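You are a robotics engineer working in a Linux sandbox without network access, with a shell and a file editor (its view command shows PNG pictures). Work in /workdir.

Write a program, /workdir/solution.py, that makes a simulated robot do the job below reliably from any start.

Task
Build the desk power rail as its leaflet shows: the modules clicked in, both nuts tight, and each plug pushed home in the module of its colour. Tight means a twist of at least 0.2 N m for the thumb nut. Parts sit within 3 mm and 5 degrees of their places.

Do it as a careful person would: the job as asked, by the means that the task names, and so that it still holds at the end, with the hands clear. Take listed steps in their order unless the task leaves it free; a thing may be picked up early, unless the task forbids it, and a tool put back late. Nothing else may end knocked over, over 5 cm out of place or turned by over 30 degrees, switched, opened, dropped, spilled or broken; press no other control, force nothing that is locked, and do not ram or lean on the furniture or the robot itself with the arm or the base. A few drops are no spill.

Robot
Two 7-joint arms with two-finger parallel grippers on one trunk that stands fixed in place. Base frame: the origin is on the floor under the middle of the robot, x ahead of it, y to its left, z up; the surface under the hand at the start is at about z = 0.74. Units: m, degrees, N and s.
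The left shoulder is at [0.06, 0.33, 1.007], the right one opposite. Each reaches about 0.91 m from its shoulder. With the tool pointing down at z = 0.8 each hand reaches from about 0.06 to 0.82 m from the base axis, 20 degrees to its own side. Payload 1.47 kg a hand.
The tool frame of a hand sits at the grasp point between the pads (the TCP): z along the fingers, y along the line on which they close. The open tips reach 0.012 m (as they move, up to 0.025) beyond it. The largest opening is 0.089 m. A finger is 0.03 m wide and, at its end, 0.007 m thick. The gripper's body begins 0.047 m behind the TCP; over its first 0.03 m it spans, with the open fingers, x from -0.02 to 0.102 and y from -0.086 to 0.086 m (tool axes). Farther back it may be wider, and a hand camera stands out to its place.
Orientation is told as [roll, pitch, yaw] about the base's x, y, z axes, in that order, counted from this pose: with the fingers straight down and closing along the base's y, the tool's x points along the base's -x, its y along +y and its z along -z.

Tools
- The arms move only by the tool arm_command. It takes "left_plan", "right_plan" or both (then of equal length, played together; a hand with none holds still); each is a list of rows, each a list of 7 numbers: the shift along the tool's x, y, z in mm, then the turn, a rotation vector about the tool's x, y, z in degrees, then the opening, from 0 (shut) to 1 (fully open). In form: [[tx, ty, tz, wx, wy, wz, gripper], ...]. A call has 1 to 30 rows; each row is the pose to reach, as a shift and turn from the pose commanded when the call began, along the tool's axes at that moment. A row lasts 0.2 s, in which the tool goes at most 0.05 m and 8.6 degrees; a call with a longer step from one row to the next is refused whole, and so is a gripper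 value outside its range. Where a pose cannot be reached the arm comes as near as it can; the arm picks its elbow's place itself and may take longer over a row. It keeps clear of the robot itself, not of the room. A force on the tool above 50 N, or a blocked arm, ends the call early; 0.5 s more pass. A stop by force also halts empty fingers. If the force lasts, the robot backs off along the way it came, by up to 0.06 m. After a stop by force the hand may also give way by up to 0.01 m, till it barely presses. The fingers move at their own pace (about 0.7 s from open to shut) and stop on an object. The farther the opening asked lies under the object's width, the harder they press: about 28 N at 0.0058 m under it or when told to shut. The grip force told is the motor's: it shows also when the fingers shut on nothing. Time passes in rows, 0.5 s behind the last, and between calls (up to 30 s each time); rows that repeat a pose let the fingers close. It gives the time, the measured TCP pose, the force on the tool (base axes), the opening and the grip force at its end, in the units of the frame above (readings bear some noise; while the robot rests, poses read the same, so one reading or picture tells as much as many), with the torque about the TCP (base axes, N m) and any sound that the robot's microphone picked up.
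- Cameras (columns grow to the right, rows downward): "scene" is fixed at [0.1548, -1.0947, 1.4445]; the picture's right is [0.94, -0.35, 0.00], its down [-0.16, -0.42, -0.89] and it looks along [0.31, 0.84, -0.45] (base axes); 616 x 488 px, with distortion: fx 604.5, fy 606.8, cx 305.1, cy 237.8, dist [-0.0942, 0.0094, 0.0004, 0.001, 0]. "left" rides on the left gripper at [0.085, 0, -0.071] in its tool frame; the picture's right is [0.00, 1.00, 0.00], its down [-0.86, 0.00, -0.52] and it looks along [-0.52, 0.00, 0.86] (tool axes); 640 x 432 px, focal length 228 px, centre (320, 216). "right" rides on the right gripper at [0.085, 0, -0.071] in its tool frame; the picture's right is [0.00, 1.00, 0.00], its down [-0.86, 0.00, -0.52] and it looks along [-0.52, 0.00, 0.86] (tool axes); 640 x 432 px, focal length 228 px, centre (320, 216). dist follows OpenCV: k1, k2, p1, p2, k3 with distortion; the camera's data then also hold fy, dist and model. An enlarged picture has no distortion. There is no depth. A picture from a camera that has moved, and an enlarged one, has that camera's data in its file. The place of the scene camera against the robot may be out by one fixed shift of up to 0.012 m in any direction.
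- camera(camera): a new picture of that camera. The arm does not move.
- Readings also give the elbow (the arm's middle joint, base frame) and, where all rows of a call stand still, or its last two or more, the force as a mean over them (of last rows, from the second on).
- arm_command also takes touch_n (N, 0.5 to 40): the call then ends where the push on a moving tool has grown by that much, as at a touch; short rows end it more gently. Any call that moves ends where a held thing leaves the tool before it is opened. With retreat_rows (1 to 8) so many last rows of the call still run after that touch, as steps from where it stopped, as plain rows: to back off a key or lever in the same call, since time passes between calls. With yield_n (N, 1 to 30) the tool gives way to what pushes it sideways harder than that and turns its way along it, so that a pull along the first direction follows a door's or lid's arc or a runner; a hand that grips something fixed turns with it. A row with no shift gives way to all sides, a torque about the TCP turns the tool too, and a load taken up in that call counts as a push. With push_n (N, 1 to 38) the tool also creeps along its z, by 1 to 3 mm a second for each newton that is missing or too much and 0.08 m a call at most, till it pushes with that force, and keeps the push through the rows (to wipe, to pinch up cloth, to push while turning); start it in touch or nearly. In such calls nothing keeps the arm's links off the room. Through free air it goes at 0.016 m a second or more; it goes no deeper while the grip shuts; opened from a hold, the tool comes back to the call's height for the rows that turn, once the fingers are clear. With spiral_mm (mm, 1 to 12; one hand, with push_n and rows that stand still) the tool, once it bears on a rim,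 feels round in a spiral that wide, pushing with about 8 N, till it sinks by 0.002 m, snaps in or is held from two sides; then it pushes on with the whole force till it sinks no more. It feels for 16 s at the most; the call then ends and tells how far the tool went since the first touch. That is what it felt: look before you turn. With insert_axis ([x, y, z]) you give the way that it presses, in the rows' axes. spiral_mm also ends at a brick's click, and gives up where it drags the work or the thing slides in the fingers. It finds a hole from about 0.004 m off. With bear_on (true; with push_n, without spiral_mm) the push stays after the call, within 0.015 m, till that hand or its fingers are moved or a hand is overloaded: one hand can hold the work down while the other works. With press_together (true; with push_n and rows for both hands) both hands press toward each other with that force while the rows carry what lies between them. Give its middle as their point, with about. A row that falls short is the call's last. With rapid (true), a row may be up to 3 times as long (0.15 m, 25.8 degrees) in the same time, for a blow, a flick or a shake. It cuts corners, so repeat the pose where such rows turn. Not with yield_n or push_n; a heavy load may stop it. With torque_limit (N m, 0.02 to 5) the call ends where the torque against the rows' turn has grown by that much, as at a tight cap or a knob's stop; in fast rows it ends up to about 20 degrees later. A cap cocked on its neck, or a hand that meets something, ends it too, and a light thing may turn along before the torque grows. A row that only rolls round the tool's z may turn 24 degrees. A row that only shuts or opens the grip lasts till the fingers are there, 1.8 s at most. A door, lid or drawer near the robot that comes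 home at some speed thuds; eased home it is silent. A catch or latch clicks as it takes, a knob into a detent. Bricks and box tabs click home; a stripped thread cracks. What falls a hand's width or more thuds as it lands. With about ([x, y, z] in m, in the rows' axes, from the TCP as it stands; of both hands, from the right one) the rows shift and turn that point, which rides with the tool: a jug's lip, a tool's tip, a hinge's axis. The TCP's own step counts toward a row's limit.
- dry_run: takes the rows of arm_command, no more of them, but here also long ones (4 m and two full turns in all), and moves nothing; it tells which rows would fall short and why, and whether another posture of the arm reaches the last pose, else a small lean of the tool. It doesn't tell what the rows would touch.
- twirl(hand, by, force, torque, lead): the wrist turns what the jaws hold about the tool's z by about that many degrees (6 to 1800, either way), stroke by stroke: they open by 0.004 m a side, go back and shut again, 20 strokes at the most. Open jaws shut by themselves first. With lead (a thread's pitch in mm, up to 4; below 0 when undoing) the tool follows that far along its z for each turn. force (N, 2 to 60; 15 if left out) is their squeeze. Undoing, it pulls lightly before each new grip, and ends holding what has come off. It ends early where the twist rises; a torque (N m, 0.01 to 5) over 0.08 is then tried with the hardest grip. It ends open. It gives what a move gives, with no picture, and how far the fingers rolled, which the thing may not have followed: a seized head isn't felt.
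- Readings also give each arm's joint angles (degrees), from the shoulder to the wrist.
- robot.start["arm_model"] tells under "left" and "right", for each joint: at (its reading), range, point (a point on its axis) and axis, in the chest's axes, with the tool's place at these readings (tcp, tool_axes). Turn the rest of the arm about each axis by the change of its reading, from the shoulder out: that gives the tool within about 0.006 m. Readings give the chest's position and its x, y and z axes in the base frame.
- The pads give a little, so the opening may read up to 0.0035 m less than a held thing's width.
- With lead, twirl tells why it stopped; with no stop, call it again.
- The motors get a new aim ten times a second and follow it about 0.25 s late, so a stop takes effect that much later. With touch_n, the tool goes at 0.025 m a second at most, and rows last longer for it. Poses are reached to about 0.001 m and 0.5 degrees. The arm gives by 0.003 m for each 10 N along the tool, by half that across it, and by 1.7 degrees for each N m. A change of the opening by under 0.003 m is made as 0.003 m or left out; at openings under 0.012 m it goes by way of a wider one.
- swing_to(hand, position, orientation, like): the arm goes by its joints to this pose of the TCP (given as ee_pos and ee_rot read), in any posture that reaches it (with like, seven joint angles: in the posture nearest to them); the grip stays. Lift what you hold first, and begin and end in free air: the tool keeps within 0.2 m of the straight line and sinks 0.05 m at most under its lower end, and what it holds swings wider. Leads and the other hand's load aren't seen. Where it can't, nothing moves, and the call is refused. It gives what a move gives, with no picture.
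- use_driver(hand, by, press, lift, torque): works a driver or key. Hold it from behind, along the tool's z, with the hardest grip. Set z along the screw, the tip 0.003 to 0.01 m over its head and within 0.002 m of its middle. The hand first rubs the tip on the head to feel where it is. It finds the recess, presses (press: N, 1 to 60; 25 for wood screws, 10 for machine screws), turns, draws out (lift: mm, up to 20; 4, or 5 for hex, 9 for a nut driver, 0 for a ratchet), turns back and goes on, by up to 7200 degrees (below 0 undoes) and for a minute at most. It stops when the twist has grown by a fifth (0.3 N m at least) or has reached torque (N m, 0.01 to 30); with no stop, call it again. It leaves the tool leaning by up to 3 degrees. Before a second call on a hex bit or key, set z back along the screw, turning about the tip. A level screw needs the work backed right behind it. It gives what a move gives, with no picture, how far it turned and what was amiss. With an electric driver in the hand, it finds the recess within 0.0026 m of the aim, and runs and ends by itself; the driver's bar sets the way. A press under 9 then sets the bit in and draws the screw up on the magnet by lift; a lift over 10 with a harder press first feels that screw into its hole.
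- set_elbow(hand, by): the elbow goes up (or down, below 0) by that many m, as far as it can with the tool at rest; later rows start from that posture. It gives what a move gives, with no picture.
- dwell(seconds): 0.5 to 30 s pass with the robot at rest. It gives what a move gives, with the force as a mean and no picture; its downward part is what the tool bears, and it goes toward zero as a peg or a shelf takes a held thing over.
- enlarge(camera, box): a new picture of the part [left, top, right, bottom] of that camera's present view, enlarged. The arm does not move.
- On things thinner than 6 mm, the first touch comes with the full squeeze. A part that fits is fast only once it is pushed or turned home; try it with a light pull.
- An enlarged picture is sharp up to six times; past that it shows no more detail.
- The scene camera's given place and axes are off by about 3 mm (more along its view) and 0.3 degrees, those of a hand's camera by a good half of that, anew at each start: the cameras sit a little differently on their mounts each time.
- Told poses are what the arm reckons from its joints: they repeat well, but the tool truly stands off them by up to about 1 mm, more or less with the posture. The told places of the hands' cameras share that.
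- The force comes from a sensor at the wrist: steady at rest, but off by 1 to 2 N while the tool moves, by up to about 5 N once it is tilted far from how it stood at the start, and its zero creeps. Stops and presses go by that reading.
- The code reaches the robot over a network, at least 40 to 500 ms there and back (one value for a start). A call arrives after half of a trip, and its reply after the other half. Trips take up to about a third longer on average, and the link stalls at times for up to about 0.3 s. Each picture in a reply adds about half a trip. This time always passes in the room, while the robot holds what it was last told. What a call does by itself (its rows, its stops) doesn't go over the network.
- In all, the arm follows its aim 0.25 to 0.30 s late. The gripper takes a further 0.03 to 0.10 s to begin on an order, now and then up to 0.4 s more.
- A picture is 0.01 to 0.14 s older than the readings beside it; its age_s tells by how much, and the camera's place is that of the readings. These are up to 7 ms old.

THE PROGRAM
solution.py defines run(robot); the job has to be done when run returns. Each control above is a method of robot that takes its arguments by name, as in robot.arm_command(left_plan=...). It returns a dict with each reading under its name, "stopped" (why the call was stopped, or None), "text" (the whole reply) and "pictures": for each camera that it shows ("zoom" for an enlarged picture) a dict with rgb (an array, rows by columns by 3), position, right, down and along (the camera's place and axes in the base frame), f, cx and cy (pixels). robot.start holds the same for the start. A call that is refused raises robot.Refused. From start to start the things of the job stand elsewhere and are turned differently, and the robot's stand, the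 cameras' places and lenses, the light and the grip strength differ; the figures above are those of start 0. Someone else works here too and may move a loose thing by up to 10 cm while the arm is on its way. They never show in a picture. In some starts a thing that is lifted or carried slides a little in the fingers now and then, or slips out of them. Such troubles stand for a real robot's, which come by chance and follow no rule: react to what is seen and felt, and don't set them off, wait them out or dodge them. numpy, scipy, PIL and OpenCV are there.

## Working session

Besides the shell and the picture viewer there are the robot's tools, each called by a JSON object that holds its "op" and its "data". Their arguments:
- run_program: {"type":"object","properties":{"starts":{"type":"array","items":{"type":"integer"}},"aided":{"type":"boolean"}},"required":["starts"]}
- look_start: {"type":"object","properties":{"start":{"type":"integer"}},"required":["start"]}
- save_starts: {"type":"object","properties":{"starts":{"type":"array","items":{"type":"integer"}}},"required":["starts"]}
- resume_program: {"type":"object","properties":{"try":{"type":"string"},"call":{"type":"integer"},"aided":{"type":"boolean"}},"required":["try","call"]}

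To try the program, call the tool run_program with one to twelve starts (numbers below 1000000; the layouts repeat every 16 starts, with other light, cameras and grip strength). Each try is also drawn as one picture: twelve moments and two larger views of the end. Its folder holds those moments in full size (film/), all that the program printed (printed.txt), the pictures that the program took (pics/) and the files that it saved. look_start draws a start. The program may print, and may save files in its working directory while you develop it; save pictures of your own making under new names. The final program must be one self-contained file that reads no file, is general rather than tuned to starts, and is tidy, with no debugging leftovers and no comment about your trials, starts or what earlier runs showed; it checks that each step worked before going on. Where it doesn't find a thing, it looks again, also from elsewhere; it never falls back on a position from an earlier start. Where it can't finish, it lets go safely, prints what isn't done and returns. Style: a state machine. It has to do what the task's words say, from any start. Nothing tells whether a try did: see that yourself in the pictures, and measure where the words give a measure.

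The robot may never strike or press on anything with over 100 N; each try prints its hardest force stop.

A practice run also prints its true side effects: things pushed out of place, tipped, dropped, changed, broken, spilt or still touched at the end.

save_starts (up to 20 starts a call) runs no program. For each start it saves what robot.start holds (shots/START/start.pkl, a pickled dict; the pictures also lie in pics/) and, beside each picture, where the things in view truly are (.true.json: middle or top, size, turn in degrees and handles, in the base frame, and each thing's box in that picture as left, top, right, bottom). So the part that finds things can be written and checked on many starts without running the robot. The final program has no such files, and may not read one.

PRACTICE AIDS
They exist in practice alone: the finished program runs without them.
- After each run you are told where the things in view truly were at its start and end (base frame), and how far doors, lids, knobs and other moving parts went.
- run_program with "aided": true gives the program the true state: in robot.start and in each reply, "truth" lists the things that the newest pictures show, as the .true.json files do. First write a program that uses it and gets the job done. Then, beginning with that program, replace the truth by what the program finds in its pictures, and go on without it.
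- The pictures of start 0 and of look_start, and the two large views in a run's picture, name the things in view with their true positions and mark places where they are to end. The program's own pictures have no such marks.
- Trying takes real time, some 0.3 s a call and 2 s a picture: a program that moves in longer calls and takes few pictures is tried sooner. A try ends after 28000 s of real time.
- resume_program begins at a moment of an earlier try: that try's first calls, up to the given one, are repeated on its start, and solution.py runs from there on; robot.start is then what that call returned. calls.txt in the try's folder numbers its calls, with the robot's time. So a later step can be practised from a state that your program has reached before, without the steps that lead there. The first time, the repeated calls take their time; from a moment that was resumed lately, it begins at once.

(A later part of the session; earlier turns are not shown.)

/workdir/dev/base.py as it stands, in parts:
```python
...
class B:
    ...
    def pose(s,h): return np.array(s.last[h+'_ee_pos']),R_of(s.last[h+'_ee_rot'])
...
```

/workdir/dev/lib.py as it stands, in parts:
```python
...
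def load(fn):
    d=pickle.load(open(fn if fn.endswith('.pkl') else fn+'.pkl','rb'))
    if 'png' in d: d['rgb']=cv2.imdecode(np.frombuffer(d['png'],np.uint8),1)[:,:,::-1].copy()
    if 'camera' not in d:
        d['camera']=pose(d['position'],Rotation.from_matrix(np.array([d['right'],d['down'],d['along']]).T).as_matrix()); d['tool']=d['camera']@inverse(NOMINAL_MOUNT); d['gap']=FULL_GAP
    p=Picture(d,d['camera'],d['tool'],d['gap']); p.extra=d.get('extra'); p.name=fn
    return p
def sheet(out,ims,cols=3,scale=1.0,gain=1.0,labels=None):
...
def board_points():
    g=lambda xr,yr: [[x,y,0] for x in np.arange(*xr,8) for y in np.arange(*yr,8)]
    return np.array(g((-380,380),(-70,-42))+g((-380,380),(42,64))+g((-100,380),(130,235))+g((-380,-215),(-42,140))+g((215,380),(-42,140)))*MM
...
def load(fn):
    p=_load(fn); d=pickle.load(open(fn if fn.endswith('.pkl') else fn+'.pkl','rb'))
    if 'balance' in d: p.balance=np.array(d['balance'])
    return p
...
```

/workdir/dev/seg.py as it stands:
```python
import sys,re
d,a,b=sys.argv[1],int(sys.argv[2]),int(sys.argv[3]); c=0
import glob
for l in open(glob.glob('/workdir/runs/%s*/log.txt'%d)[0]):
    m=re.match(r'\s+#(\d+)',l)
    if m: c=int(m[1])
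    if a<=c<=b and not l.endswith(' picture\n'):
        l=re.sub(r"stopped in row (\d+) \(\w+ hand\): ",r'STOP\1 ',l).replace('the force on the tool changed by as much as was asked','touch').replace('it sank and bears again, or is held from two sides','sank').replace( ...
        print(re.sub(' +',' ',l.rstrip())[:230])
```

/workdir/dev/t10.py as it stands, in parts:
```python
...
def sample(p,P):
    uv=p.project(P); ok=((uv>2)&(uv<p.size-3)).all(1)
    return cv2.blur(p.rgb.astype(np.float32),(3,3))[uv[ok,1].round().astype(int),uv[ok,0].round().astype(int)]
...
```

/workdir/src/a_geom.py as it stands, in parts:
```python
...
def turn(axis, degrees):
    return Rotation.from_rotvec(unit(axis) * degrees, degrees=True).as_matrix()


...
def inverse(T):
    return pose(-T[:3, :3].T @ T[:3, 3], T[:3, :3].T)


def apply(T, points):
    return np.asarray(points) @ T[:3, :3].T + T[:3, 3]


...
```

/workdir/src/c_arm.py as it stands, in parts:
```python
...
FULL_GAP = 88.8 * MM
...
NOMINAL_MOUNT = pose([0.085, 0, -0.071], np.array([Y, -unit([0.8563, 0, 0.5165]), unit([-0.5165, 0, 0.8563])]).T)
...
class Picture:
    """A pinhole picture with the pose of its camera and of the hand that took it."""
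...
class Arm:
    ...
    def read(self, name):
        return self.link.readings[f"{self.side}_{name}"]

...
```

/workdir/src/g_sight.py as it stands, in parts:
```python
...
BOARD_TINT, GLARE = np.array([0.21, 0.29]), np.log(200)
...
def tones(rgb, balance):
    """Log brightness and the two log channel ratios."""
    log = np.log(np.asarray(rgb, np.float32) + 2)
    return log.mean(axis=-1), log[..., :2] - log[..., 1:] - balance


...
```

View /workdir/view/show.png

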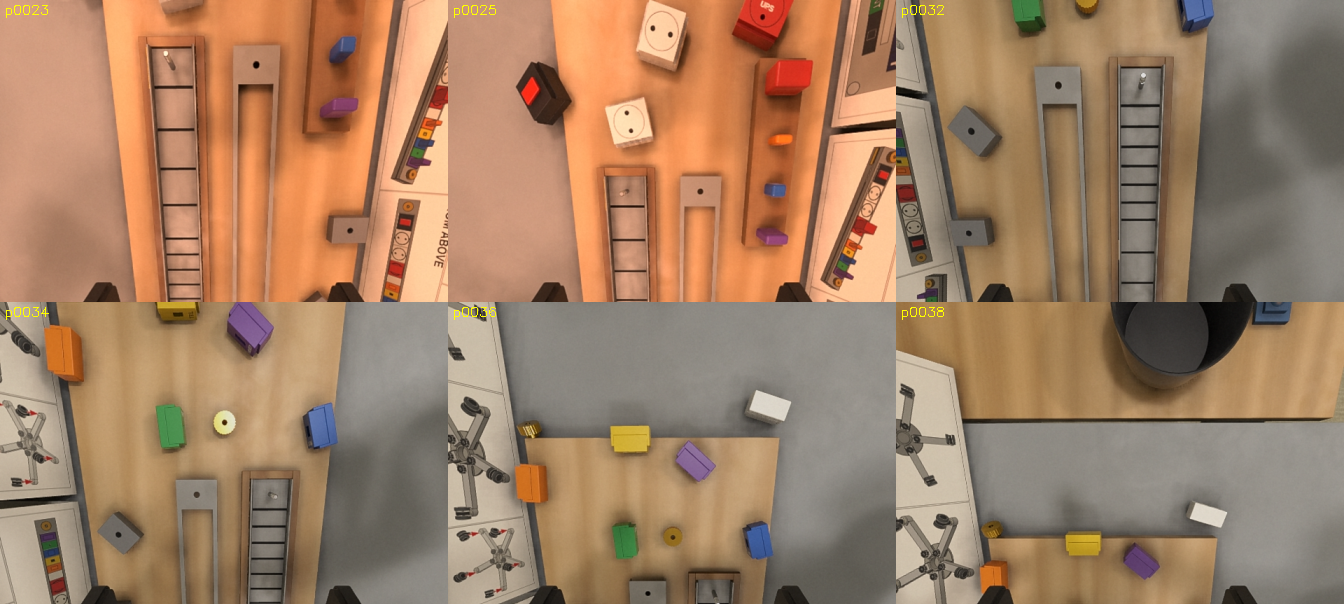

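{"op": "save_starts", "data": {"starts": [100,101,102,103,104,105,106,107,108,109,110,111,112,113,114,115,116,117,118,119]}}

```text
shots/100: start.pkl, pics/000_scene.true.json, pics/000_right.true.json, pics/000_left.true.json
shots/101: start.pkl, pics/000_scene.true.json, pics/000_right.true.json, pics/000_left.true.json
shots/102: start.pkl, pics/000_scene.true.json, pics/000_right.true.json, pics/000_left.true.json
shots/103: start.pkl, pics/000_scene.true.json, pics/000_right.true.json, pics/000_left.true.json
shots/104: start.pkl, pics/000_scene.true.json, pics/000_right.true.json, pics/000_left.true.json
shots/105: start.pkl, pics/000_scene.true.json, pics/000_right.true.json, pics/000_left.true.json
shots/106: start.pkl, pics/000_scene.true.json, pics/000_right.true.json, pics/000_left.true.json
shots/107: start.pkl, pics/000_scene.true.json, pics/000_right.true.json, pics/000_left.true.json
shots/108: start.pkl, pics/000_scene.true.json, pics/000_right.true.json, pics/000_left.true.json
shots/109: start.pkl, pics/000_scene.true.json, pics/000_right.true.json, pics/000_left.true.json
shots/110: start.pkl, pics/000_scene.true.json, pics/000_right.true.json, pics/000_left.true.json
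shots/111: start.pkl, pics/000_scene.true.json, pics/000_right.true.json, pics/000_left.true.json
shots/112: start.pkl, pics/000_scene.true.json, pics/000_right.true.json, pics/000_left.true.json
shots/113: start.pkl, pics/000_scene.true.json, pics/000_right.true.json, pics/000_left.true.json
shots/114: start.pkl, pics/000_scene.true.json, pics/000_right.true.json, pics/000_left.true.json
shots/115: start.pkl, pics/000_scene.true.json, pics/000_right.true.json, pics/000_left.true.json
shots/116: start.pkl, pics/000_scene.true.json, pics/000_right.true.json, pics/000_left.true.json
shots/117: start.pkl, pics/000_scene.true.json, pics/000_right.true.json, pics/000_left.true.json
shots/118: start.pkl, pics/000_scene.true.json, pics/000_right.true.json, pics/000_left.true.json
shots/119: start.pkl, pics/000_scene.true.json, pics/000_right.true.json, pics/000_left.true.json
```

```bash
cd /workdir; ls shots | tr '\n' ' '; du -sh shots runs pics; df -h . | tail -1; ls shots/100 shots/100/pics
```

```text
0 1 10 100 101 102 103 104 105 106 107 108 109 11 110 111 112 113 114 115 116 117 118 119 12 13 14 15 2 3 4 5 6 7 8 9 131M	shots
2.3G	runs
4.0K	pics
/dev/vda        252G  4.0G   78G   5% /
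shots/100:
pics
start.pkl

shots/100/pics:
000_left.json
000_left.png
000_left.true.json
000_right.json
000_right.png
000_right.true.json
000_scene.json
000_scene.png
000_scene.true.json
```

{"op": "save_starts", "data": {"starts": [120,121,122,123,124,125,126,127,128,129,130,131,132,133,134,135,136,137,138,139]}}

```text
shots/120: start.pkl, pics/000_scene.true.json, pics/000_right.true.json, pics/000_left.true.json
shots/121: start.pkl, pics/000_scene.true.json, pics/000_right.true.json, pics/000_left.true.json
shots/122: start.pkl, pics/000_scene.true.json, pics/000_right.true.json, pics/000_left.true.json
shots/123: start.pkl, pics/000_scene.true.json, pics/000_right.true.json, pics/000_left.true.json
shots/124: start.pkl, pics/000_scene.true.json, pics/000_right.true.json, pics/000_left.true.json
shots/125: start.pkl, pics/000_scene.true.json, pics/000_right.true.json, pics/000_left.true.json
shots/126: start.pkl, pics/000_scene.true.json, pics/000_right.true.json, pics/000_left.true.json
shots/127: start.pkl, pics/000_scene.true.json, pics/000_right.true.json, pics/000_left.true.json
shots/128: start.pkl, pics/000_scene.true.json, pics/000_right.true.json, pics/000_left.true.json
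shots/129: start.pkl, pics/000_scene.true.json, pics/000_right.true.json, pics/000_left.true.json
shots/130: start.pkl, pics/000_scene.true.json, pics/000_right.true.json, pics/000_left.true.json
shots/131: start.pkl, pics/000_scene.true.json, pics/000_right.true.json, pics/000_left.true.json
shots/132: start.pkl, pics/000_scene.true.json, pics/000_right.true.json, pics/000_left.true.json
shots/133: start.pkl, pics/000_scene.true.json, pics/000_right.true.json, pics/000_left.true.json
shots/134: start.pkl, pics/000_scene.true.json, pics/000_right.true.json, pics/000_left.true.json
shots/135: start.pkl, pics/000_scene.true.json, pics/000_right.true.json, pics/000_left.true.json
shots/136: start.pkl, pics/000_scene.true.json, pics/000_right.true.json, pics/000_left.true.json
shots/137: start.pkl, pics/000_scene.true.json, pics/000_right.true.json, pics/000_left.true.json
shots/138: start.pkl, pics/000_scene.true.json, pics/000_right.true.json, pics/000_left.true.json
shots/139: start.pkl, pics/000_scene.true.json, pics/000_right.true.json, pics/000_left.true.json
```

{"op": "save_starts", "data": {"starts": [140,141,142,143,144,145,146,147,148,149,150,151,152,153,154,155,156,157,158,159]}}

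```text
shots/140: start.pkl, pics/000_scene.true.json, pics/000_right.true.json, pics/000_left.true.json
shots/141: start.pkl, pics/000_scene.true.json, pics/000_right.true.json, pics/000_left.true.json
shots/142: start.pkl, pics/000_scene.true.json, pics/000_right.true.json, pics/000_left.true.json
shots/143: start.pkl, pics/000_scene.true.json, pics/000_right.true.json, pics/000_left.true.json
shots/144: start.pkl, pics/000_scene.true.json, pics/000_right.true.json, pics/000_left.true.json
shots/145: start.pkl, pics/000_scene.true.json, pics/000_right.true.json, pics/000_left.true.json
shots/146: start.pkl, pics/000_scene.true.json, pics/000_right.true.json, pics/000_left.true.json
shots/147: start.pkl, pics/000_scene.true.json, pics/000_right.true.json, pics/000_left.true.json
shots/148: start.pkl, pics/000_scene.true.json, pics/000_right.true.json, pics/000_left.true.json
shots/149: start.pkl, pics/000_scene.true.json, pics/000_right.true.json, pics/000_left.true.json
shots/150: start.pkl, pics/000_scene.true.json, pics/000_right.true.json, pics/000_left.true.json
shots/151: start.pkl, pics/000_scene.true.json, pics/000_right.true.json, pics/000_left.true.json
shots/152: start.pkl, pics/000_scene.true.json, pics/000_right.true.json, pics/000_left.true.json
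shots/153: start.pkl, pics/000_scene.true.json, pics/000_right.true.json, pics/000_left.true.json
shots/154: start.pkl, pics/000_scene.true.json, pics/000_right.true.json, pics/000_left.true.json
shots/155: start.pkl, pics/000_scene.true.json, pics/000_right.true.json, pics/000_left.true.json
shots/156: start.pkl, pics/000_scene.true.json, pics/000_right.true.json, pics/000_left.true.json
shots/157: start.pkl, pics/000_scene.true.json, pics/000_right.true.json, pics/000_left.true.json
shots/158: start.pkl, pics/000_scene.true.json, pics/000_right.true.json, pics/000_left.true.json
shots/159: start.pkl, pics/000_scene.true.json, pics/000_right.true.json, pics/000_left.true.json
```

{"op": "save_starts", "data": {"starts": [160,161,162,163,164,165,166,167,168,169,170,171,172,173,174,175,176,177,178,60]}}

```text
shots/160: start.pkl, pics/000_scene.true.json, pics/000_right.true.json, pics/000_left.true.json
shots/161: start.pkl, pics/000_scene.true.json, pics/000_right.true.json, pics/000_left.true.json
shots/162: start.pkl, pics/000_scene.true.json, pics/000_right.true.json, pics/000_left.true.json
shots/163: start.pkl, pics/000_scene.true.json, pics/000_right.true.json, pics/000_left.true.json
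shots/164: start.pkl, pics/000_scene.true.json, pics/000_right.true.json, pics/000_left.true.json
shots/165: start.pkl, pics/000_scene.true.json, pics/000_right.true.json, pics/000_left.true.json
shots/166: start.pkl, pics/000_scene.true.json, pics/000_right.true.json, pics/000_left.true.json
shots/167: start.pkl, pics/000_scene.true.json, pics/000_right.true.json, pics/000_left.true.json
shots/168: start.pkl, pics/000_scene.true.json, pics/000_right.true.json, pics/000_left.true.json
shots/169: start.pkl, pics/000_scene.true.json, pics/000_right.true.json, pics/000_left.true.json
shots/170: start.pkl, pics/000_scene.true.json, pics/000_right.true.json, pics/000_left.true.json
shots/171: start.pkl, pics/000_scene.true.json, pics/000_right.true.json, pics/000_left.true.json
shots/172: start.pkl, pics/000_scene.true.json, pics/000_right.true.json, pics/000_left.true.json
shots/173: start.pkl, pics/000_scene.true.json, pics/000_right.true.json, pics/000_left.true.json
shots/174: start.pkl, pics/000_scene.true.json, pics/000_right.true.json, pics/000_left.true.json
shots/175: start.pkl, pics/000_scene.true.json, pics/000_right.true.json, pics/000_left.true.json
shots/176: start.pkl, pics/000_scene.true.json, pics/000_right.true.json, pics/000_left.true.json
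shots/177: start.pkl, pics/000_scene.true.json, pics/000_right.true.json, pics/000_left.true.json
shots/178: start.pkl, pics/000_scene.true.json, pics/000_right.true.json, pics/000_left.true.json
shots/60: start.pkl, pics/000_scene.true.json, pics/000_right.true.json, pics/000_left.true.json
```

```bash
cd /workdir; cat > dev/t50.py <<'E'
# camera statistics over saved starts
exec(open('/workdir/dev/lib.py').read())
import json
rows=[]
for d in sorted(glob.glob('/workdir/shots/*/'),key=lambda d:int(d.split('/')[-2])):
    n=int(d.split('/')[-2]); st=pickle.load(open(d+'start.pkl','rb'))
    tr=sum((json.load(open(d+f'pics/000_{c}.true.json')) if isinstance(json.load(open(d+f'pics/000_{c}.true.json')),list) else json.load(open(d+f'pics/000_{c}.true.json'))['things'] for c in ('scene','left','right')),[])
    f=[t for t in tr if t['name']=='rail fascia'][0]; c=f.get('centre',f.get('middle'))
    rail=pose([c[0]-0.095,c[1],0.758],turn(Z,-90))
    for h in ('left','right'):
        s=st['pictures'][h]; cam=pose(s['position'],Rotation.from_matrix(np.array([s['right'],s['down'],s['along']]).T).as_matrix())
        p=Picture(s,cam,cam@inverse(NOMINAL_MOUNT),FULL_GAP)
        col=sample(p,apply(rail,board_points()))
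        m=np.median(col,0); t=np.median(tones(col,0)[1],0)-BOARD_TINT
        g=p.rgb.astype(np.float32).mean(2); noise=np.median(np.abs(g-cv2.GaussianBlur(g,(0,0),1.5)))*1.48
        sh=np.percentile(np.abs(cv2.Sobel(g,cv2.CV_32F,1,0)),99.5)/np.percentile(np.abs(cv2.Sobel(cv2.GaussianBlur(g,(0,0),2),cv2.CV_32F,1,0)),99.5)
        rows.append((n,h,len(col),m,t,noise,sh,(p.rgb>250).any(2).mean(),p.rgb))
pickle.dump(rows,open('/tmp/camstats.pkl','wb'))
def show(key,name,k=6):
    r=sorted(rows,key=key); print(name,'low',[(x[0],x[1][0],round(float(key(x)),2)) for x in r[:k]],'\n   high',[(x[0],x[1][0],round(float(key(x)),2)) for x in r[-k:]],'median %.2f'%key(r[len(r)//2]))
show(lambda x:x[2],'n'); show(lambda x:x[3][0],'red'); show(lambda x:x[3][1],'green'); show(lambda x:x[4][0],'r/g'); show(lambda x:x[4][1],'g/b'); show(lambda x:x[5],'noise'); show(lambda x:x[6],'sharp'); show(lambda x:x[7],'clipped')
E
python3 dev/t50.py
```

```text
n low [(173, 'l', 717.0), (125, 'l', 773.0), (5, 'r', 829.0), (121, 'l', 1012.0), (138, 'l', 1082.0), (60, 'l', 1094.0)] 
   high [(166, 'r', 2471.0), (170, 'l', 2471.0), (172, 'l', 2471.0), (174, 'l', 2471.0), (175, 'l', 2471.0), (175, 'r', 2471.0)] median 2436.00
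red low [(178, 'l', 94.36), (128, 'r', 101.43), (120, 'l', 105.15), (4, 'l', 106.46), (102, 'r', 107.09), (102, 'l', 107.28)] 
   high [(164, 'l', 163.94), (123, 'l', 164.91), (141, 'r', 165.09), (1, 'r', 167.47), (125, 'r', 174.92), (60, 'l', 213.84)] median 133.22
green low [(178, 'l', 76.58), (5, 'l', 81.15), (102, 'l', 83.5), (120, 'l', 84.59), (4, 'l', 85.58), (136, 'r', 85.83)] 
   high [(1, 'r', 129.51), (163, 'r', 131.07), (123, 'l', 131.43), (141, 'r', 131.45), (125, 'l', 132.27), (125, 'r', 139.21)] median 105.32
r/g low [(102, 'r', -0.1), (128, 'r', -0.09), (106, 'l', -0.07), (106, 'r', -0.06), (153, 'l', -0.05), (168, 'l', -0.05)] 
   high [(148, 'r', 0.08), (136, 'r', 0.08), (162, 'r', 0.09), (130, 'r', 0.09), (127, 'r', 0.1), (60, 'l', 0.28)] median 0.01
g/b low [(102, 'r', -0.01), (132, 'r', -0.01), (132, 'l', -0.0), (167, 'l', 0.0), (163, 'l', 0.0), (161, 'l', 0.0)] 
   high [(145, 'l', 0.16), (152, 'r', 0.16), (7, 'l', 0.16), (136, 'r', 0.17), (130, 'r', 0.17), (60, 'l', 0.23)] median 0.09
noise low [(6, 'r', 0.95), (113, 'r', 0.97), (160, 'r', 0.98), (112, 'l', 0.99), (178, 'l', 1.0), (170, 'r', 1.01)] 
   high [(125, 'r', 2.89), (128, 'r', 2.93), (148, 'r', 2.99), (130, 'l', 3.0), (161, 'r', 3.02), (128, 'l', 3.07)] median 1.60
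sharp low [(131, 'l', 1.94), (2, 'l', 1.95), (135, 'l', 1.95), (143, 'l', 1.97), (13, 'l', 1.98), (132, 'l', 2.01)] 
   high [(122, 'r', 3.17), (156, 'r', 3.18), (121, 'r', 3.22), (113, 'l', 3.24), (123, 'r', 3.33), (176, 'r', 3.36)] median 2.52
clipped low [(0, 'l', 0.0), (2, 'l', 0.0), (3, 'l', 0.0), (3, 'r', 0.0), (4, 'l', 0.0), (4, 'r', 0.0)] 
   high [(171, 'r', 0.0), (170, 'r', 0.0), (176, 'r', 0.0), (123, 'r', 0.0), (163, 'r', 0.0), (60, 'l', 0.03)] median 0.00
```

```bash
cd /workdir; python3 - <<'E'
exec(open('/workdir/dev/lib.py').read())
rows=pickle.load(open('/tmp/camstats.pkl','rb'))
pick=[(60,'left'),(60,'right'),(178,'left'),(125,'right'),(128,'right'),(131,'left')]
sheet('show',[r[-1] for k in pick for r in rows if r[:2]==k],3,0.7,labels=pick)
E
```

```text
(no output)
```

View /workdir/view/show.png

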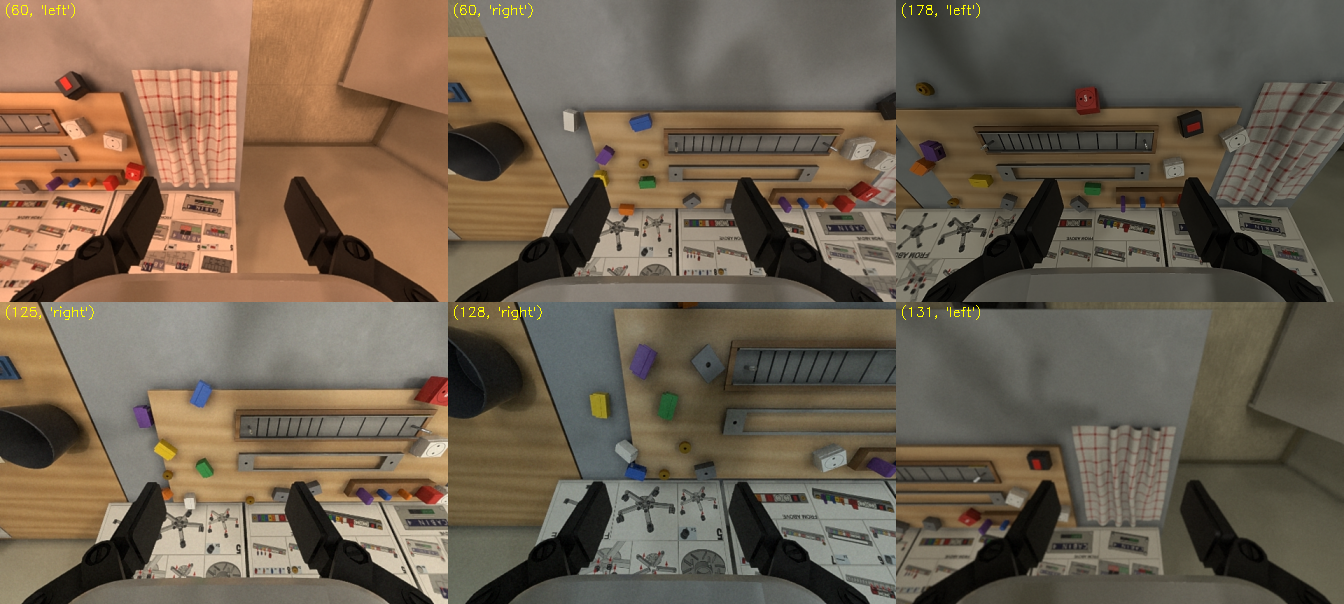

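```bash
cd /workdir; cat src/e_fit.py; sed -n 283,330p src/g_sight.py; cat dev/t49.py
```

```text
# ---------------------------------------------------- fitting shapes to edges

class EdgeField:
    """Measures how far the nearest edge of a picture lies from expected edge points."""

    def __init__(self, picture):
        self.picture, self.levels = picture, {}

    def level(self, k):
        """The picture at 1 / 2**k of its size, and the slope that its grain alone gives."""
        if k not in self.levels:
            image = cv2.pyrDown(self.level(k - 1)[0]) if k else \
                cv2.GaussianBlur(self.picture.rgb.astype(np.float32), (0, 0), 0.8)
            slope = np.linalg.norm(image[::3, 2:] - image[::3, :-2], axis=2) / 2
            self.levels[k] = image, float(np.percentile(slope, 35))
        return self.levels[k]

    def search(self, pixels, normals, reach):
        """Offsets along the normals (pixels) and the strengths (0 to 1) of the edges there."""
        k = int(np.clip(np.log2(max(reach, 1) / 3.5), 0, 3))
        image, grain = self.level(k)
        n = int(np.clip(np.ceil(reach / 2 ** k), 2, 9)) + 2
        steps = np.arange(-n, n + 1)
        grid = (pixels[:, None, None] / 2 ** k + steps[:, None] * normals[:, None, None]
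                + np.array([-2.0, 0, 2])[:, None, None] * (normals[:, ::-1] * [1, -1])[:, None, None])
        grid = grid.reshape(len(pixels), -1, 2).astype(np.float32)
        values = cv2.remap(image, grid, None, cv2.INTER_LINEAR, borderMode=cv2.BORDER_REPLICATE)
        values = values.reshape(len(pixels), 3, -1, 3)
        across = values.mean(axis=1)
        slope = np.linalg.norm(across[:, 2:] - across[:, :-2], axis=2) / 2
        along = np.linalg.norm(values[:, 2, 2:-2] - values[:, 0, 2:-2], axis=2) / 4
        before, peak, after = slope[:, :-2], slope[:, 1:-1], slope[:, 2:]
        offsets = (steps[2:-2] + np.clip(0.5 * (after - before) / (2 * peak - before - after + 1e-6), -0.5, 0.5)) * 2 ** k
        clear = np.maximum(peak - 1.5 * along - grain, 0) * ((peak >= before) & (peak >= after))
        strength = clear / (clear + 1.0 + grain)
        best = np.argmax(strength * np.exp(-(offsets / reach) ** 2 * 1.5), axis=1)
        rows = np.arange(len(pixels))
        return offsets[rows, best], strength[rows, best]


def no_screens(picture):
    return ()


def unscreened(picture, points, screens):
    """Which points lie in the picture and behind none of its (shape, pose, margin) screens."""
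    pixels = picture.project(points)
    keep = ((pixels > 4) & (pixels < picture.size - 5)).all(axis=1)
    for screen, S, margin in screens(picture):
        back = inverse(S)
        keep[keep] = ~screen.hides(apply(back, picture.eye), apply(back, points[keep]), margin)
    return keep


def visible_edges(shape, T, picture, screens):
    lines = shape.edges(apply(inverse(T), picture.eye))
    return lines[unscreened(picture, apply(T, lines[:, :3]), screens)]


def measure(lines, T, picture, reach):
    """For each edge point: its miss (m), the edge's strength and the way that a shift acts."""
    points, tangents = apply(T, lines[:, :3]), lines[:, 3:] @ T[:3, :3].T
    pixels = picture.project(points)
    run = picture.project(points + tangents * MM) - pixels
    normals = unit(run[:, ::-1] * [1, -1] + 1e-9)
    scale = ((points - picture.eye) @ picture.camera[:3, 2]) / picture.f
    offsets, strength = picture.field.search(pixels, normals, reach / np.median(scale))
    slant = ((pixels - picture.centre) * normals).sum(axis=1, keepdims=True) / picture.f
    ways = np.hstack([normals, -slant]) @ picture.camera[:3, :3].T
    length = np.minimum(np.linalg.norm(run, axis=1) * scale / MM, 1)
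    return offsets * scale, strength, ways, length


WIDE, NEAR, FINE = (4, 4, 3, 2, 1.4, 1, 0.7), (2.5, 1.8, 1.2, 0.8, 0.6, 0.6), (1.0, 0.7, 0.6, 0.6)


def fit(shape, T, pictures, reaches=NEAR, leeway=None, screens=no_screens, axes=np.eye(3)):
    """Move the shape from pose T onto the pictures' edges.

    `reaches` are the search widths of the rounds (mm). `leeway` (mm and degrees, along
    `axes`) ties the result to T. Gives the pose and the share of edges that were found.
    """
    start, pivot = T, shape.middle
    leeway = np.array([20] * 3 + [40] * 3 if leeway is None else leeway) * np.repeat([MM, np.pi / 180], 3)
    tie = np.kron(np.eye(2), axes.T) / leeway[:, None]
    pixel = min(np.linalg.norm(apply(T, pivot) - p.eye) / p.f for p in pictures)
    for i, reach in enumerate(np.maximum(np.array(reaches) * MM, 1.3 * min(pixel, MM))):
        if i % 3 == 0 or i == len(reaches) - 1:
            seen = [(p, visible_edges(shape, T, p, screens)) for p in pictures]
            seen = [(p, lines) for p, lines in seen if len(lines)]
        if not seen:
            return T, 0.0
        miss, strength, ways, length = map(np.concatenate, zip(*(measure(l, T, p, reach) for p, l in seen)))
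        levers = (np.vstack([l[:, :3] for _, l in seen]) - pivot) @ T[:3, :3].T
        J = np.hstack([ways, np.cross(levers, ways)])
        drift = np.concatenate([apply(start, pivot) - apply(T, pivot), np.radians(rotvec(start[:3, :3] @ T[:3, :3].T))])
        step = np.zeros(6)
        for width in reach * np.array([1.0, 0.5, 0.35]):
            weight = length * strength / (1 + ((miss - J @ step) / width) ** 2) ** 2 / (1.5 * reach) ** 2
            step = np.linalg.solve((J.T * weight) @ J + tie.T @ tie, (J.T * weight) @ miss + tie.T @ tie @ drift)
        R = Rotation.from_rotvec(step[3:]).as_matrix() @ T[:3, :3]
        T = pose(apply(T, pivot) + step[:3] - R @ pivot, R)
    found = strength * np.exp(-((miss - J @ step) / (0.6 * reach)) ** 2)
    return T, float(found @ length / length.sum())
    """Fit a part between the fingers, where it may have slid down or turned; gives (score, pose).

    A part with round edges shows little of how it is turned, so it is trusted more to have stayed as it was.
    """
    shape, closing, down = part.shape, picture.tool[:3, 1], -way_out(picture.tool)
    axes, trust = np.column_stack([np.cross(closing, down), closing, down]), 3.0 if shape.rounding else 1.0
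    leeway = np.array([0.01 if part.kind == "fascia" else 1, 0.4, 1, 0.5, 1.5 / trust, 0.5])

    def fingers(_):
        return [(picture.fingers, picture.tool, (1.0 if shape.rounding else -0.3) * MM)]

    T, score = fit(shape, picture.tool @ inverse(hold), [picture], NEAR, leeway, fingers, axes)
    found = [(score * (1.1 + 0.07 * trust), T)]
    for slide, spin in itertools.product((0, 4, 8), (0, -12, 12)):
        R = turn(closing, spin * min(1.0, 0.03 / shape.radius))
        start = pose(picture.tool[:3, 3] + slide * MM * down, R @ picture.tool[:3, :3]) @ inverse(hold)
        T, _ = fit(shape, start, [picture], WIDE, leeway * [4 / trust, 1, 6, 1, 6 / trust, 1], fingers, axes)
        T, score = fit(shape, T, [picture], FINE, leeway * [2 / trust, 0.5, 2, 0.6, 2, 0.6], fingers, axes)
        found.append((score / (1 + 0.005 * abs(spin) * trust), T))
    return max(found, key=first)


def top_face(part, T, picture, x, y):
    """The brightness over a patch (mm) of a module's top, scaled to the patch's median."""
    steps = np.meshgrid(np.arange(*x, 0.25), np.arange(*y, 0.25)[::-1], MODULE_HEIGHT)
    pixels = picture.project(apply(T, np.stack(steps, axis=-1)[:, :, 0] * MM)).astype(np.float32)
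    patch = cv2.remap(picture.field.level(0)[0], pixels, None, cv2.INTER_LINEAR).mean(axis=2)
    return patch / (np.median(patch) + 1) - 1


def label_evidence(part, T, picture):
    """How much the module's label looks as it should in this pose."""
    if part.label == "end":
        return float(np.abs(top_face(part, T, picture, (-7, 7), (-16.5, -11.5))).mean())
    word = np.zeros((60, 120), np.uint8)
    cv2.putText(word, "UPS", (5, 45), cv2.FONT_HERSHEY_SIMPLEX, 1.5, 255, 6)
    x, y, width, height = cv2.boundingRect(word)
    word = cv2.resize(word[y:y + height, x:x + width].astype(np.float32), (54, 22), interpolation=cv2.INTER_AREA)
    patch = top_face(part, T, picture, (-9, 9), (-4.5, 4.5))
    return float(cv2.matchTemplate(patch, cv2.GaussianBlur(word, (0, 0), 1.0), cv2.TM_CCOEFF_NORMED).max())


def right_way_round(part, T, pictures):
    """Of the two poses half a turn apart, the one that has the label right; None if it is not seen."""
    facing = [p for p in pictures if angle(T[:3, 2], p.eye - T[:3, 3]) < 55]
    if not facing:
        return None
    return max((T, T @ HALF_TURN), key=lambda way: sum(label_evidence(part, way, p) for p in facing))
# first survey of aided runs against the truth: t49.py PATTERN k/n
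exec(open('/workdir/dev/lib.py').read())
k,n=map(int,sys.argv[2].split('/'))
for d in sorted(glob.glob('/workdir/runs/%s_*/'%sys.argv[1]))[k::n]:
    S=[x for x in states(d) if x[0]=='SURVEY']
    if not S: continue
    st,name,a,e=S[0]
    if not os.path.exists(d+'s%04d_SURVEY.pkl'%a): continue
    s,b=snap(d+'s%04d_SURVEY.pkl'%a); pics=[load(f) for f in pics_after(d,a,e)]; t0=time.time()
    if len(pics)<8: continue
    for half in (pics[:4],pics[4:]):
        bal=b.white_balance(half)
        for p in half: p.balance=bal
    for p in b.parts:
        if p.kind=='fascia': p.pose=b.find_fascia(pics,b.rail@pose([0,0.1,0]))[1]
        if p.kind=='plug': p.pose=b.in_holder(p,pics)
    b.find_missing(pics); out=[]
    for p in b.parts:
        if p.pose is None: out.append('MISSING '+p.name); continue
        ts=[t for t in (true_near(q,p,p.middle) for q in pics) if t]
        if ts and p.kind not in('plug','fascia'):
            er=min(np.linalg.norm(t['centre']-p.middle) for t in ts)/MM
            if er>9: out.append('OFF %s %.0f'%(p.name,er))
    print(d[14:-1],'%.0fs'%(time.time()-t0),out,flush=True)
```

```bash
cd /workdir; cat dev/ins.py | head -40; python3 dev/ins.py 015 "video stick" | cut -c1-260
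```

```text
import sys,glob,re
for d in sorted(glob.glob('/workdir/runs/%s*/'%sys.argv[1])):
    print(d); cur=None; zs=None
    for l in open(d+'log.txt'):
        m=re.match(r'([A-Z_]+) (.*?)\s+call (\d+)',l)
        if m:
            if cur: print('  ',cur[:330])
            cur=f'{m[2][:12]:12}@{m[3]} ' if m[1]=='INSERT' and (len(sys.argv)<3 or any(a in m[2] for a in sys.argv[2:])) else None; h0=None; p0=None
            continue
        mm=re.match(r'\s+#(\d+) t\d+ \w (\w+) (\{.*?\})? ?\[\s*([-\d.]+)\s+([-\d.]+)\s+([-\d.]+)\s*\]',l)
        if not cur:
            if mm: zs=float(mm[6])
            continue
        if 'height_over_seat' in l and h0 is None: h0=float(l.split()[-1]); continue
        m=re.match(r'\s+#(\d+) t\d+ \w (\w+) (\{.*?\})? ?\[\s*([-\d.]+)\s+([-\d.]+)\s+([-\d.]+)\s*\].*F \[(.*?)\] gap ([\d.]+)',l)
        if m:
            p=[float(m[i]) for i in (4,5,6)]
            if p0 is None: p0=None
            o=m[3] or ''
            k='S' if 'spiral' in o else 'P'+re.search(r"push_n': ([\d.]+)",o)[1] if 'push_n' in o else 'T' if 'touch' in o else None
            if k and zs is not None: cur+=f"{k}:{p[2]-zs+h0:.1f}{'*' if 'snap' in l else ''} "
        if False: pass
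    
/workdir/runs/015_start55/
   video stick @855 T:8.0 P8:7.7 S:4.8 S:4.6 P2:4.6 
   video stick @869 T:7.1 P8:6.5 S:5.9 S:6.0 P2:7.0 
   video stick @883 T:7.8 P8:7.5 S:4.7 S:4.3 P2:4.3 
   video stick @897 T:7.7 P8:7.5 S:4.4 S:4.1 P2:4.2 
   video stick @931 T:1.0 S:-3.7 P6:-2.7 P15:-3.0 P22:-4.5 P2:-4.0 
/workdir/runs/015_start56/
   video stick @780 T:7.6 P8:7.2 S:5.3 P6:5.5 P15:5.4 P22:4.0 P28:3.9 P33:-0.4* P2:-0.3 
/workdir/runs/015_start58/
   video stick @861 T:7.0 P8:6.9 S:5.5 S:4.4 P2:4.5 
   video stick @875 T:7.4 P8:7.0 S:5.9 S:4.9 P2:5.0 
   video stick @889 T:8.2 P8:7.5 S:5.8 S:5.5 P2:5.5 
   video stick @903 T:8.4 P8:8.1 S:5.8 S:5.8 P2:5.8 
   video stick @934 T:8.6 P8:8.6 S:5.7 S:4.2 P2:4.2 
   video stick @949 T:5.3 S:4.2 S:4.3 P6:5.1 P15:4.2 P22:2.7 P28:-1.9* P2:-2.0 
/workdir/runs/015_start59/
   video stick @829 T:8.1 P8:8.0 S:4.8 S:4.6 P2:4.7 
   video stick @843 T:7.0 P8:6.8 S:5.6 S:5.6 P2:6.0 
   video stick @857 T:4.3 S:1.2 P6:1.9 P15:0.9 P22:0.1 P28:-0.4 P33:-1.1 P38:-1.8 P38:-9.9* P2:-9.6 
/workdir/runs/015_start60/
/workdir/runs/015_start62/
   video stick @835 T:7.2 P8:7.0 S:5.7 S:6.0 P2:6.2 
   video stick @849 T:4.2 S:4.0 P6:4.0 P15:3.9 P22:4.1 P28:4.0 P33:3.0 P38:-3.1 P2:-3.7 
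   video stick @922 T:8.0 P8:7.8 S:5.6 S:4.5 P2:5.6 
   video stick @937 T:8.5 P8:8.3 S:3.6 S:1.6 P6:2.7 P15:-0.3 P22:-4.6 P2:-4.7 
   video stick @988 T:8.6 P8:8.1 S:5.9 S:4.1 P2:4.4 
   video stick @1029 T:8.2 P8:8.2 S:5.4 S:3.1 P6:2.6 P15:2.5 P22:2.3 P28:1.3 P33:-0.1 P38:-2.8 P2:-3.5 
   video stick @1083 T:8.7 P8:8.4 T:5.8 S:5.0 S:4.3 P2:4.3 
   video stick @1164 T:7.5 P8:6.7 T:6.2 S:5.2 S:4.3 P2:5.2 
   video stick @1206 T:7.5 P8:7.2 S:4.9 S:3.4 P2:4.1 
   video stick @1221 T:8.0 P8:7.0 T:6.9 S:5.4 S:4.5 P2:5.0 
   video stick @1237 T:5.2 S:1.4 P6:1.3 P15:1.3 P22:1.2 P28:1.1 P33:0.9 P38:0.2 P38:-0.5 P2:-0.4 
   video stick @1309 T:4.2 S:-1.8 P6:-1.7 P15:-1.8 P22:-2.2 P2:-1.3 
   video stick @1360 T:-0.2 S:-1.7 P6:-1.7 P15:-1.8 P22:-2.1 P2:-2.0 
/workdir/runs/015_start63/
   video stick @774 T:6.6 S:5.0 P6:5.8 P15:5.3 P22:3.5 P28:-0.9* P2:-0.8 
```

```bash
cd /workdir; python3 dev/seg.py 015_start55 846 878 | cut -c1-420 | sed 's/J \[[^]]*\]//'; python3 dev/seg.py 015_start56 776 792 | cut -c1-420| sed 's/J \[[^]]*\]//'
```

```text
 pose_under_hand 0.85 moved [ 0.4 0.5 -0.1]
 #847 t2142 l arm4 [710.3 248.2 837.3] [-0.2,-0.3,-90.2] F [0.5,1.3,-1.7] gap 39.1 
 #848 t2144 l arm6 {T: 5} [710.1 248.4 812.7] [-0.1,-0.3,-90.3] F [0.3,0.9,-1.3] gap 39.1 
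 #849 t2145 l arm1 [710.2 248.4 813.2] [-0.1,-0.3,-90.3] F [0.6,1.0,-1.5] gap 26.0 
 #850 t2147 l arm5 [710.5 248.1 834.8] [-0.1,-0.3,-90.2] F [0.7,1.1,-1.7] gap 26.0 
ALIGN video stick call 850 t2147 real 2726
 #851 t2154 l arm30 [528.8 -31.7 862.9] [0.2,0.1,-90.3] F [0.7,0.9,-1.3] gap 26.0 
 held_pose 0.85 shift(tool) [-0.1 0. 0.4] r[-0. -0.1 -0. ]
 sight_rail 0.70 off [ 0.5 -0.2 -0.1] r[0. 0. 0.]
 #853 t2156 l arm3 [529.2 -32.3 851.4] [0.2,0.0,-90.3] F [1.0,0.9,-1.7] gap 26.0 
 held_pose 0.98 shift(tool) [-0.2 -0. 0.2] r[ 0. -0.1 0. ]
 sight_rail 0.69 off [ 0.7 -0.1 -0. ] r[ 0. 0. -0.]
 #855 t2159 l arm2 [530.1 -31.7 848.1] [0.2,0.0,-90.2] F [0.5,0.8,-1.5] gap 26.0 
INSERT video stick call 855 t2159 real 2747
 height_over_seat 21.4
 #856 t2161 l arm5 {T: 5} [529.6 -32.1 834.7] [0.2,0.0,-90.3] F [0.3,1.3,-0.9] gap 26.0  ['STOP5 touch']
 height_over_seat 8.0
 #857 t2162 l arm5 {P: 8} [529.4 -32. 834.4] [0.6,-0.2,-90.3] F [-0.4,1.8,7.3] gap 26.0 
 height_over_seat 7.8
 #858 t2179 l arm5 {P: 10,S: 2.5} [528.4 -32.2 831.5] [0.8,0.0,-88.7] F [5.3,2.4,4.3] gap 26.0  ['the left went: [-0.0009,-0.0002,-0.0029]']
 #859 t2181 l arm2 [528.7 -32.5 831.5] [0.4,0.4,-90.0] F [5.2,2.4,0.3] gap 26.0 
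 height_over_seat 4.8
 #860 t2198 l arm5 {P: 10,S: 5} [530.1 -32.4 831.3] [-0.6,0.2,-91.5] F [-7.7,3.9,9.1] gap 26.0  ['the left went: [0.0014,0.0001,-0.0004]']
 #861 t2199 l arm2 [530.2 -32.4 831.3] [-0.7,0.2,-91.5] F [-3.6,0.6,-1.8] gap 26.0 
 height_over_seat 4.6
 #862 t2201 l arm5 {P: 2} [530.3 -32.4 831.3] [-0.7,0.3,-91.5] F [-5.7,2.1,2.9] gap 26.0 
 height_over_seat 4.6
 #863 t2203 l arm6 [533.9 -31.2 863.1] [0.0,0.2,-91.3] F [0.6,1.2,-1.9] gap 26.0 
ALIGN video stick call 863 t2203 real 2865
 #864 t2204 l arm2 [533.2 -30.4 865.7] [0.0,0.2,-91.3] F [0.6,0.9,-1.5] gap 26.0 
 #865 t2205 l arm2 [529.5 -31.1 863.9] [0.0,0.2,-90.0] F [0.7,1.0,-2.0] gap 26.0 
 held_pose 0.92 shift(tool) [-0. 0. 0.] r[-0. 0. -0.]
 sight_rail 0.69 off [ 2.2 -0.2 -0.1] r[0. 0. 0.1]
 #867 t2208 l arm3 [531.1 -31.6 851.4] [0.0,0.2,-90.0] F [0.6,1.0,-1.6] gap 26.0 
 held_pose 1.01 shift(tool) [-0. -0. 0.] r[ 0. 0. -0.]
 sight_rail 0.69 off [ 1.8 -0.6 -0.5] r[0. 0. 0.]
 #869 t2210 l arm2 [530.8 -31.7 847. ] [-0.1,0.2,-90.0] F [0.9,0.9,-1.7] gap 26.0 
INSERT video stick call 869 t2210 real 2885
 height_over_seat 20.7
 #870 t2212 l arm5 {T: 5} [531.2 -32.3 833.4] [0.0,0.2,-90.0] F [1.1,1.4,-1.3] gap 26.0  ['STOP5 touch']
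 height_over_seat 7.1
 #871 t2214 l arm5 {P: 8} [531.1 -32. 832.8] [0.3,0.0,-90.0] F [-0.5,2.4,8.3] gap 26.0 
 height_over_seat 6.5
 #872 t2231 l arm5 {P: 10,S: 2.5} [531.3 -31.7 832.2] [-0.3,-0.3,-89.9] F [-4.9,0.8,9.6] gap 26.0  ['the left went: [0.0003,0.0005,-0.0005]']
 #873 t2232 l arm2 [531.8 -31.9 832.4] [-0.7,0.0,-90.3] F [-4.4,0.2,0.3] gap 26.0 
 height_over_seat 6.1
 #874 t2250 l arm5 {P: 10,S: 5} [529. -31.3 832.3] [0.9,-0.5,-90.4] F [1.2,-4.0,3.1] gap 26.0  ['the left went: [-0.0028,0.0007,-0.0003]']
 #875 t2251 l arm2 [528.1 -30.9 833.3] [1.0,-0.5,-90.4] F [3.4,-4.7,-0.2] gap 26.0 
 height_over_seat 7.0
 #876 t2253 l arm5 {P: 2} [527.7 -30.6 833.3] [1.3,-0.7,-90.4] F [5.3,-6.1,1.7] gap 26.0 
 height_over_seat 7.0
 #877 t2255 l arm6 [525.4 -24.7 858.9] [0.5,0.3,-90.2] F [0.8,1.3,-1.7] gap 26.0 
ALIGN video stick call 877 t2255 real 3002
 #878 t2256 l arm1 [526.4 -25.7 860.9] [0.5,0.3,-90.2] F [0.6,1.3,-1.8] gap 26.0 
 #776 t2020 l arm27 [529.6 -31.9 863.8] [0.3,0.0,89.9] F [-0.6,1.1,0.3] gap 26.0 
 held_pose 0.78 shift(tool) [-0.3 0. -0.1] r[-0. -0. 0.]
 sight_rail 0.59 off [-0. 1.1 -0.1] r[-0. -0. 0.]
 #778 t2022 l arm3 [529.7 -30.8 852.2] [0.3,0.0,89.9] F [-0.1,0.4,0.4] gap 26.0 
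 held_pose 0.70 shift(tool) [-0.1 0. 0.4] r[-0. -0.1 0. ]
 sight_rail 0.59 off [-0.3 1.4 -0.1] r[-0. -0. 0.]
 #780 t2024 l arm2 [529.7 -30.8 848.4] [0.3,0.0,89.9] F [-0.3,0.9,0.5] gap 26.0 
INSERT video stick call 780 t2024 real 2738
 height_over_seat 21.1
 #781 t2026 l arm5 {T: 5} [530.4 -30.7 834.9] [0.2,0.0,89.9] F [0.0,0.4,0.2] gap 26.0  ['STOP5 touch']
 height_over_seat 7.6
 #782 t2028 l arm5 {P: 8} [529.9 -30.4 834.5] [-0.5,0.4,90.0] F [1.3,0.4,7.3] gap 26.0 
 height_over_seat 7.2
 #783 t2037 l arm5 {P: 10,S: 2.5} [530.9 -30.8 832.6] [1.3,0.0,89.9] F [-0.5,1.3,1.8] gap 26.0  ['the left went: [0.0009,-0.0004,-0.0017]','STOP5 sank']
 #784 t2038 l arm1 [530. -30.6 832.8] [0.1,0.4,89.9] F [-0.3,0.3,-1.7] gap 26.0 
 height_over_seat 5.5
 #785 t2040 l arm5 {P: 6} [529.8 -30.7 832.8] [-0.1,0.5,89.9] F [-1.3,2.6,5.6] gap 26.0 
 #786 t2042 l arm5 {P: 15} [529.6 -30.6 832.7] [-0.5,0.7,89.9] F [-1.7,3.6,14.8] gap 26.0 
 #787 t2044 l arm5 {P: 22} [529.3 -30.2 831.3] [-1.1,1.1,89.9] F [-0.3,2.1,21.5] gap 26.0 
 #788 t2046 l arm5 {P: 28} [529.2 -30.1 831.2] [-1.2,1.3,89.9] F [-1.6,3.1,27.3] gap 26.0 
 #789 t2048 l arm5 {P: 33} [528.9 -29.8 826.9] [-1.3,1.5,89.9] F [-0.7,3.0,33.5] gap 26.0  ['heard: snap']
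 #790 t2049 l arm5 {P: 2} [529.8 -30.4 827. ] [-0.2,0.6,89.9] F [1.0,0.7,3.3] gap 26.0 
 #791 t2051 l arm1 [528.2 -30.3 824.8] [0.0,0.1,89.9] F [0.0,0.8,0.8] gap 34.0 
 #792 t2053 l arm6 [528.8 -30. 869.3] [0.0,0.1,89.9] F [-0.4,0.4,0.4] gap 34.0 
VERIFY video stick call 792 t2053 real 2807
```

```bash
cd /workdir; python3 dev/ins.py 015 "usb stick" tester charger | cut -c1-200;  python3 dev/ins.py 014 "video stick" | cut -c1-200; grep -n "FITTINGS" -A4 src/i_plan.py | head -20
```

```text
/workdir/runs/015_start55/
   red charger @766 T:12.4 S:4.6 P6:4.7 P15:4.5 P22:-0.1* P2:0.4 
   usb stick   @796 T:6.1 S:4.1 P6:4.1 P15:1.0* P22:-0.4 P2:-0.3 
   network test@825 T:14.4 P8:14.1 S:7.0 P6:6.9 P15:3.3 P22:1.6* P2:1.5 
/workdir/runs/015_start56/
   red charger @687 T:11.7 S:5.6 P6:5.6 P15:5.4 P22:4.4 P28:-0.4* P2:-0.3 
   usb stick   @717 T:8.8 P8:8.5 S:5.5 S:5.2 P6:5.2 P15:5.2 P22:4.8 P28:0.2* P2:0.5 
   network test@751 T:6.7 S:3.4 P6:3.3 P15:3.3 P22:0.3* P2:0.3 
/workdir/runs/015_start58/
   red charger @749 T:7.7 S:3.5 P6:4.1 P15:4.0 P22:-0.4* P2:-0.4 
   usb stick   @778 T:9.4 P8:9.0 S:5.8 S:5.6 P2:5.8 
   usb stick   @792 T:9.3 P8:8.8 S:6.1 S:5.4 P6:5.4 P15:5.4 P22:4.2 P28:4.0 P33:-0.1* P2:0.1 
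   network test@829 T:5.7 S:2.7 P6:2.6 P15:0.3* P22:0.2 P2:0.4 
/workdir/runs/015_start59/
   red charger @739 T:11.8 S:5.9 P6:6.0 P15:5.4 P22:4.3 P28:0.1* P2:-0.0 
   usb stick   @769 T:5.1 S:4.0 P6:4.3 P15:0.7 P22:-0.6* P2:-0.6 
   network test@798 T:6.0 S:1.6* P6:1.6 P15:0.6 P22:0.5 P2:0.5 
/workdir/runs/015_start60/
/workdir/runs/015_start62/
   red charger @735 T:8.3 S:4.7 P6:4.9 P15:4.6 P22:3.9 P28:-0.6* P2:-0.6 
   usb stick   @765 T:9.7 P8:9.2 S:5.8 S:5.2 P6:5.3 P15:5.3 P22:4.4 P28:0.2* P2:0.4 
   network test@801 T:12.9 P8:6.9 T:5.1 S:2.4 P6:2.4 P15:0.4* P22:0.3 P2:0.4 
/workdir/runs/015_start63/
   red charger @682 T:9.2 S:4.9 P6:5.0 P15:4.9 P22:4.2 P28:-0.7* P2:-0.7 
   usb stick   @713 T:6.9 S:4.4 P6:4.7 P15:4.7 P22:0.1* P2:0.1 
   network test@742 T:6.0 S:3.6 P6:3.6 P15:0.9* P22:0.6 P2:0.6 
/workdir/runs/014_start35/
   video stick @804 T:7.1 P8:6.6 P15:5.4 P22:4.2 P28:-0.7* P2:-0.7 
/workdir/runs/014_start36/
   video stick @790 T:7.7 P8:7.7 P15:6.7 P22:4.9 P28:0.2* P2:0.2 
/workdir/runs/014_start38/
   video stick @782 T:8.5 P8:8.5 P15:8.4 P22:8.2 P28:3.5 P33:-2.2* P2:-2.2 
/workdir/runs/014_start39/
/workdir/runs/014_start40/
/workdir/runs/014_start41/
   video stick @790 T:8.7 P8:8.8 S:5.6 T:6.2 P8:6.2 P15:5.9 P22:4.8 P28:4.0 P33:-2.8* P2:-2.8 
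/workdir/runs/014_start42/
/workdir/runs/014_start43/
/workdir/runs/014_start44/
/workdir/runs/014_start45/
   video stick @813 T:8.9 P8:8.8 S:5.4 T:6.1 P8:6.1 P15:6.0 P22:4.8 P28:0.1* P2:0.2 
/workdir/runs/014_start46/
/workdir/runs/014_start47/
   video stick @771 T:7.2 P8:7.2 P15:7.0 P22:6.9 P28:6.7 P33:6.3 P38:1.9 P38:-2.4 P2:-2.5 
12:FITTINGS = {"module": Fitting("y", 16, 32, 10.5, 1.8), "block": Fitting("xy", 21, 42, 6, 5),
13-            "fascia": Fitting("y", 11, 29, 2.2, 2.2), "nut": Fitting("xy", 26, 17, 8.5, 1.8),
14-            "plug": Fitting("xy", 61, 21, -1.5, 2.2)}
15-
16-# `hold` is the tool's pose in the part's frame, `goal` the pose that the part is to be given.
--
118:        fitting, room, options = FITTINGS[part.kind], self.bench.room(part), []
119-        for (name, width, poses, costs), seat in itertools.product(grasps, self.seats(part)):
120-            keep = tilts(seat @ poses) < fitting.lean
121-            if name in fitting.axes and keep.any():
122-                tools = seat @ poses[keep]
```

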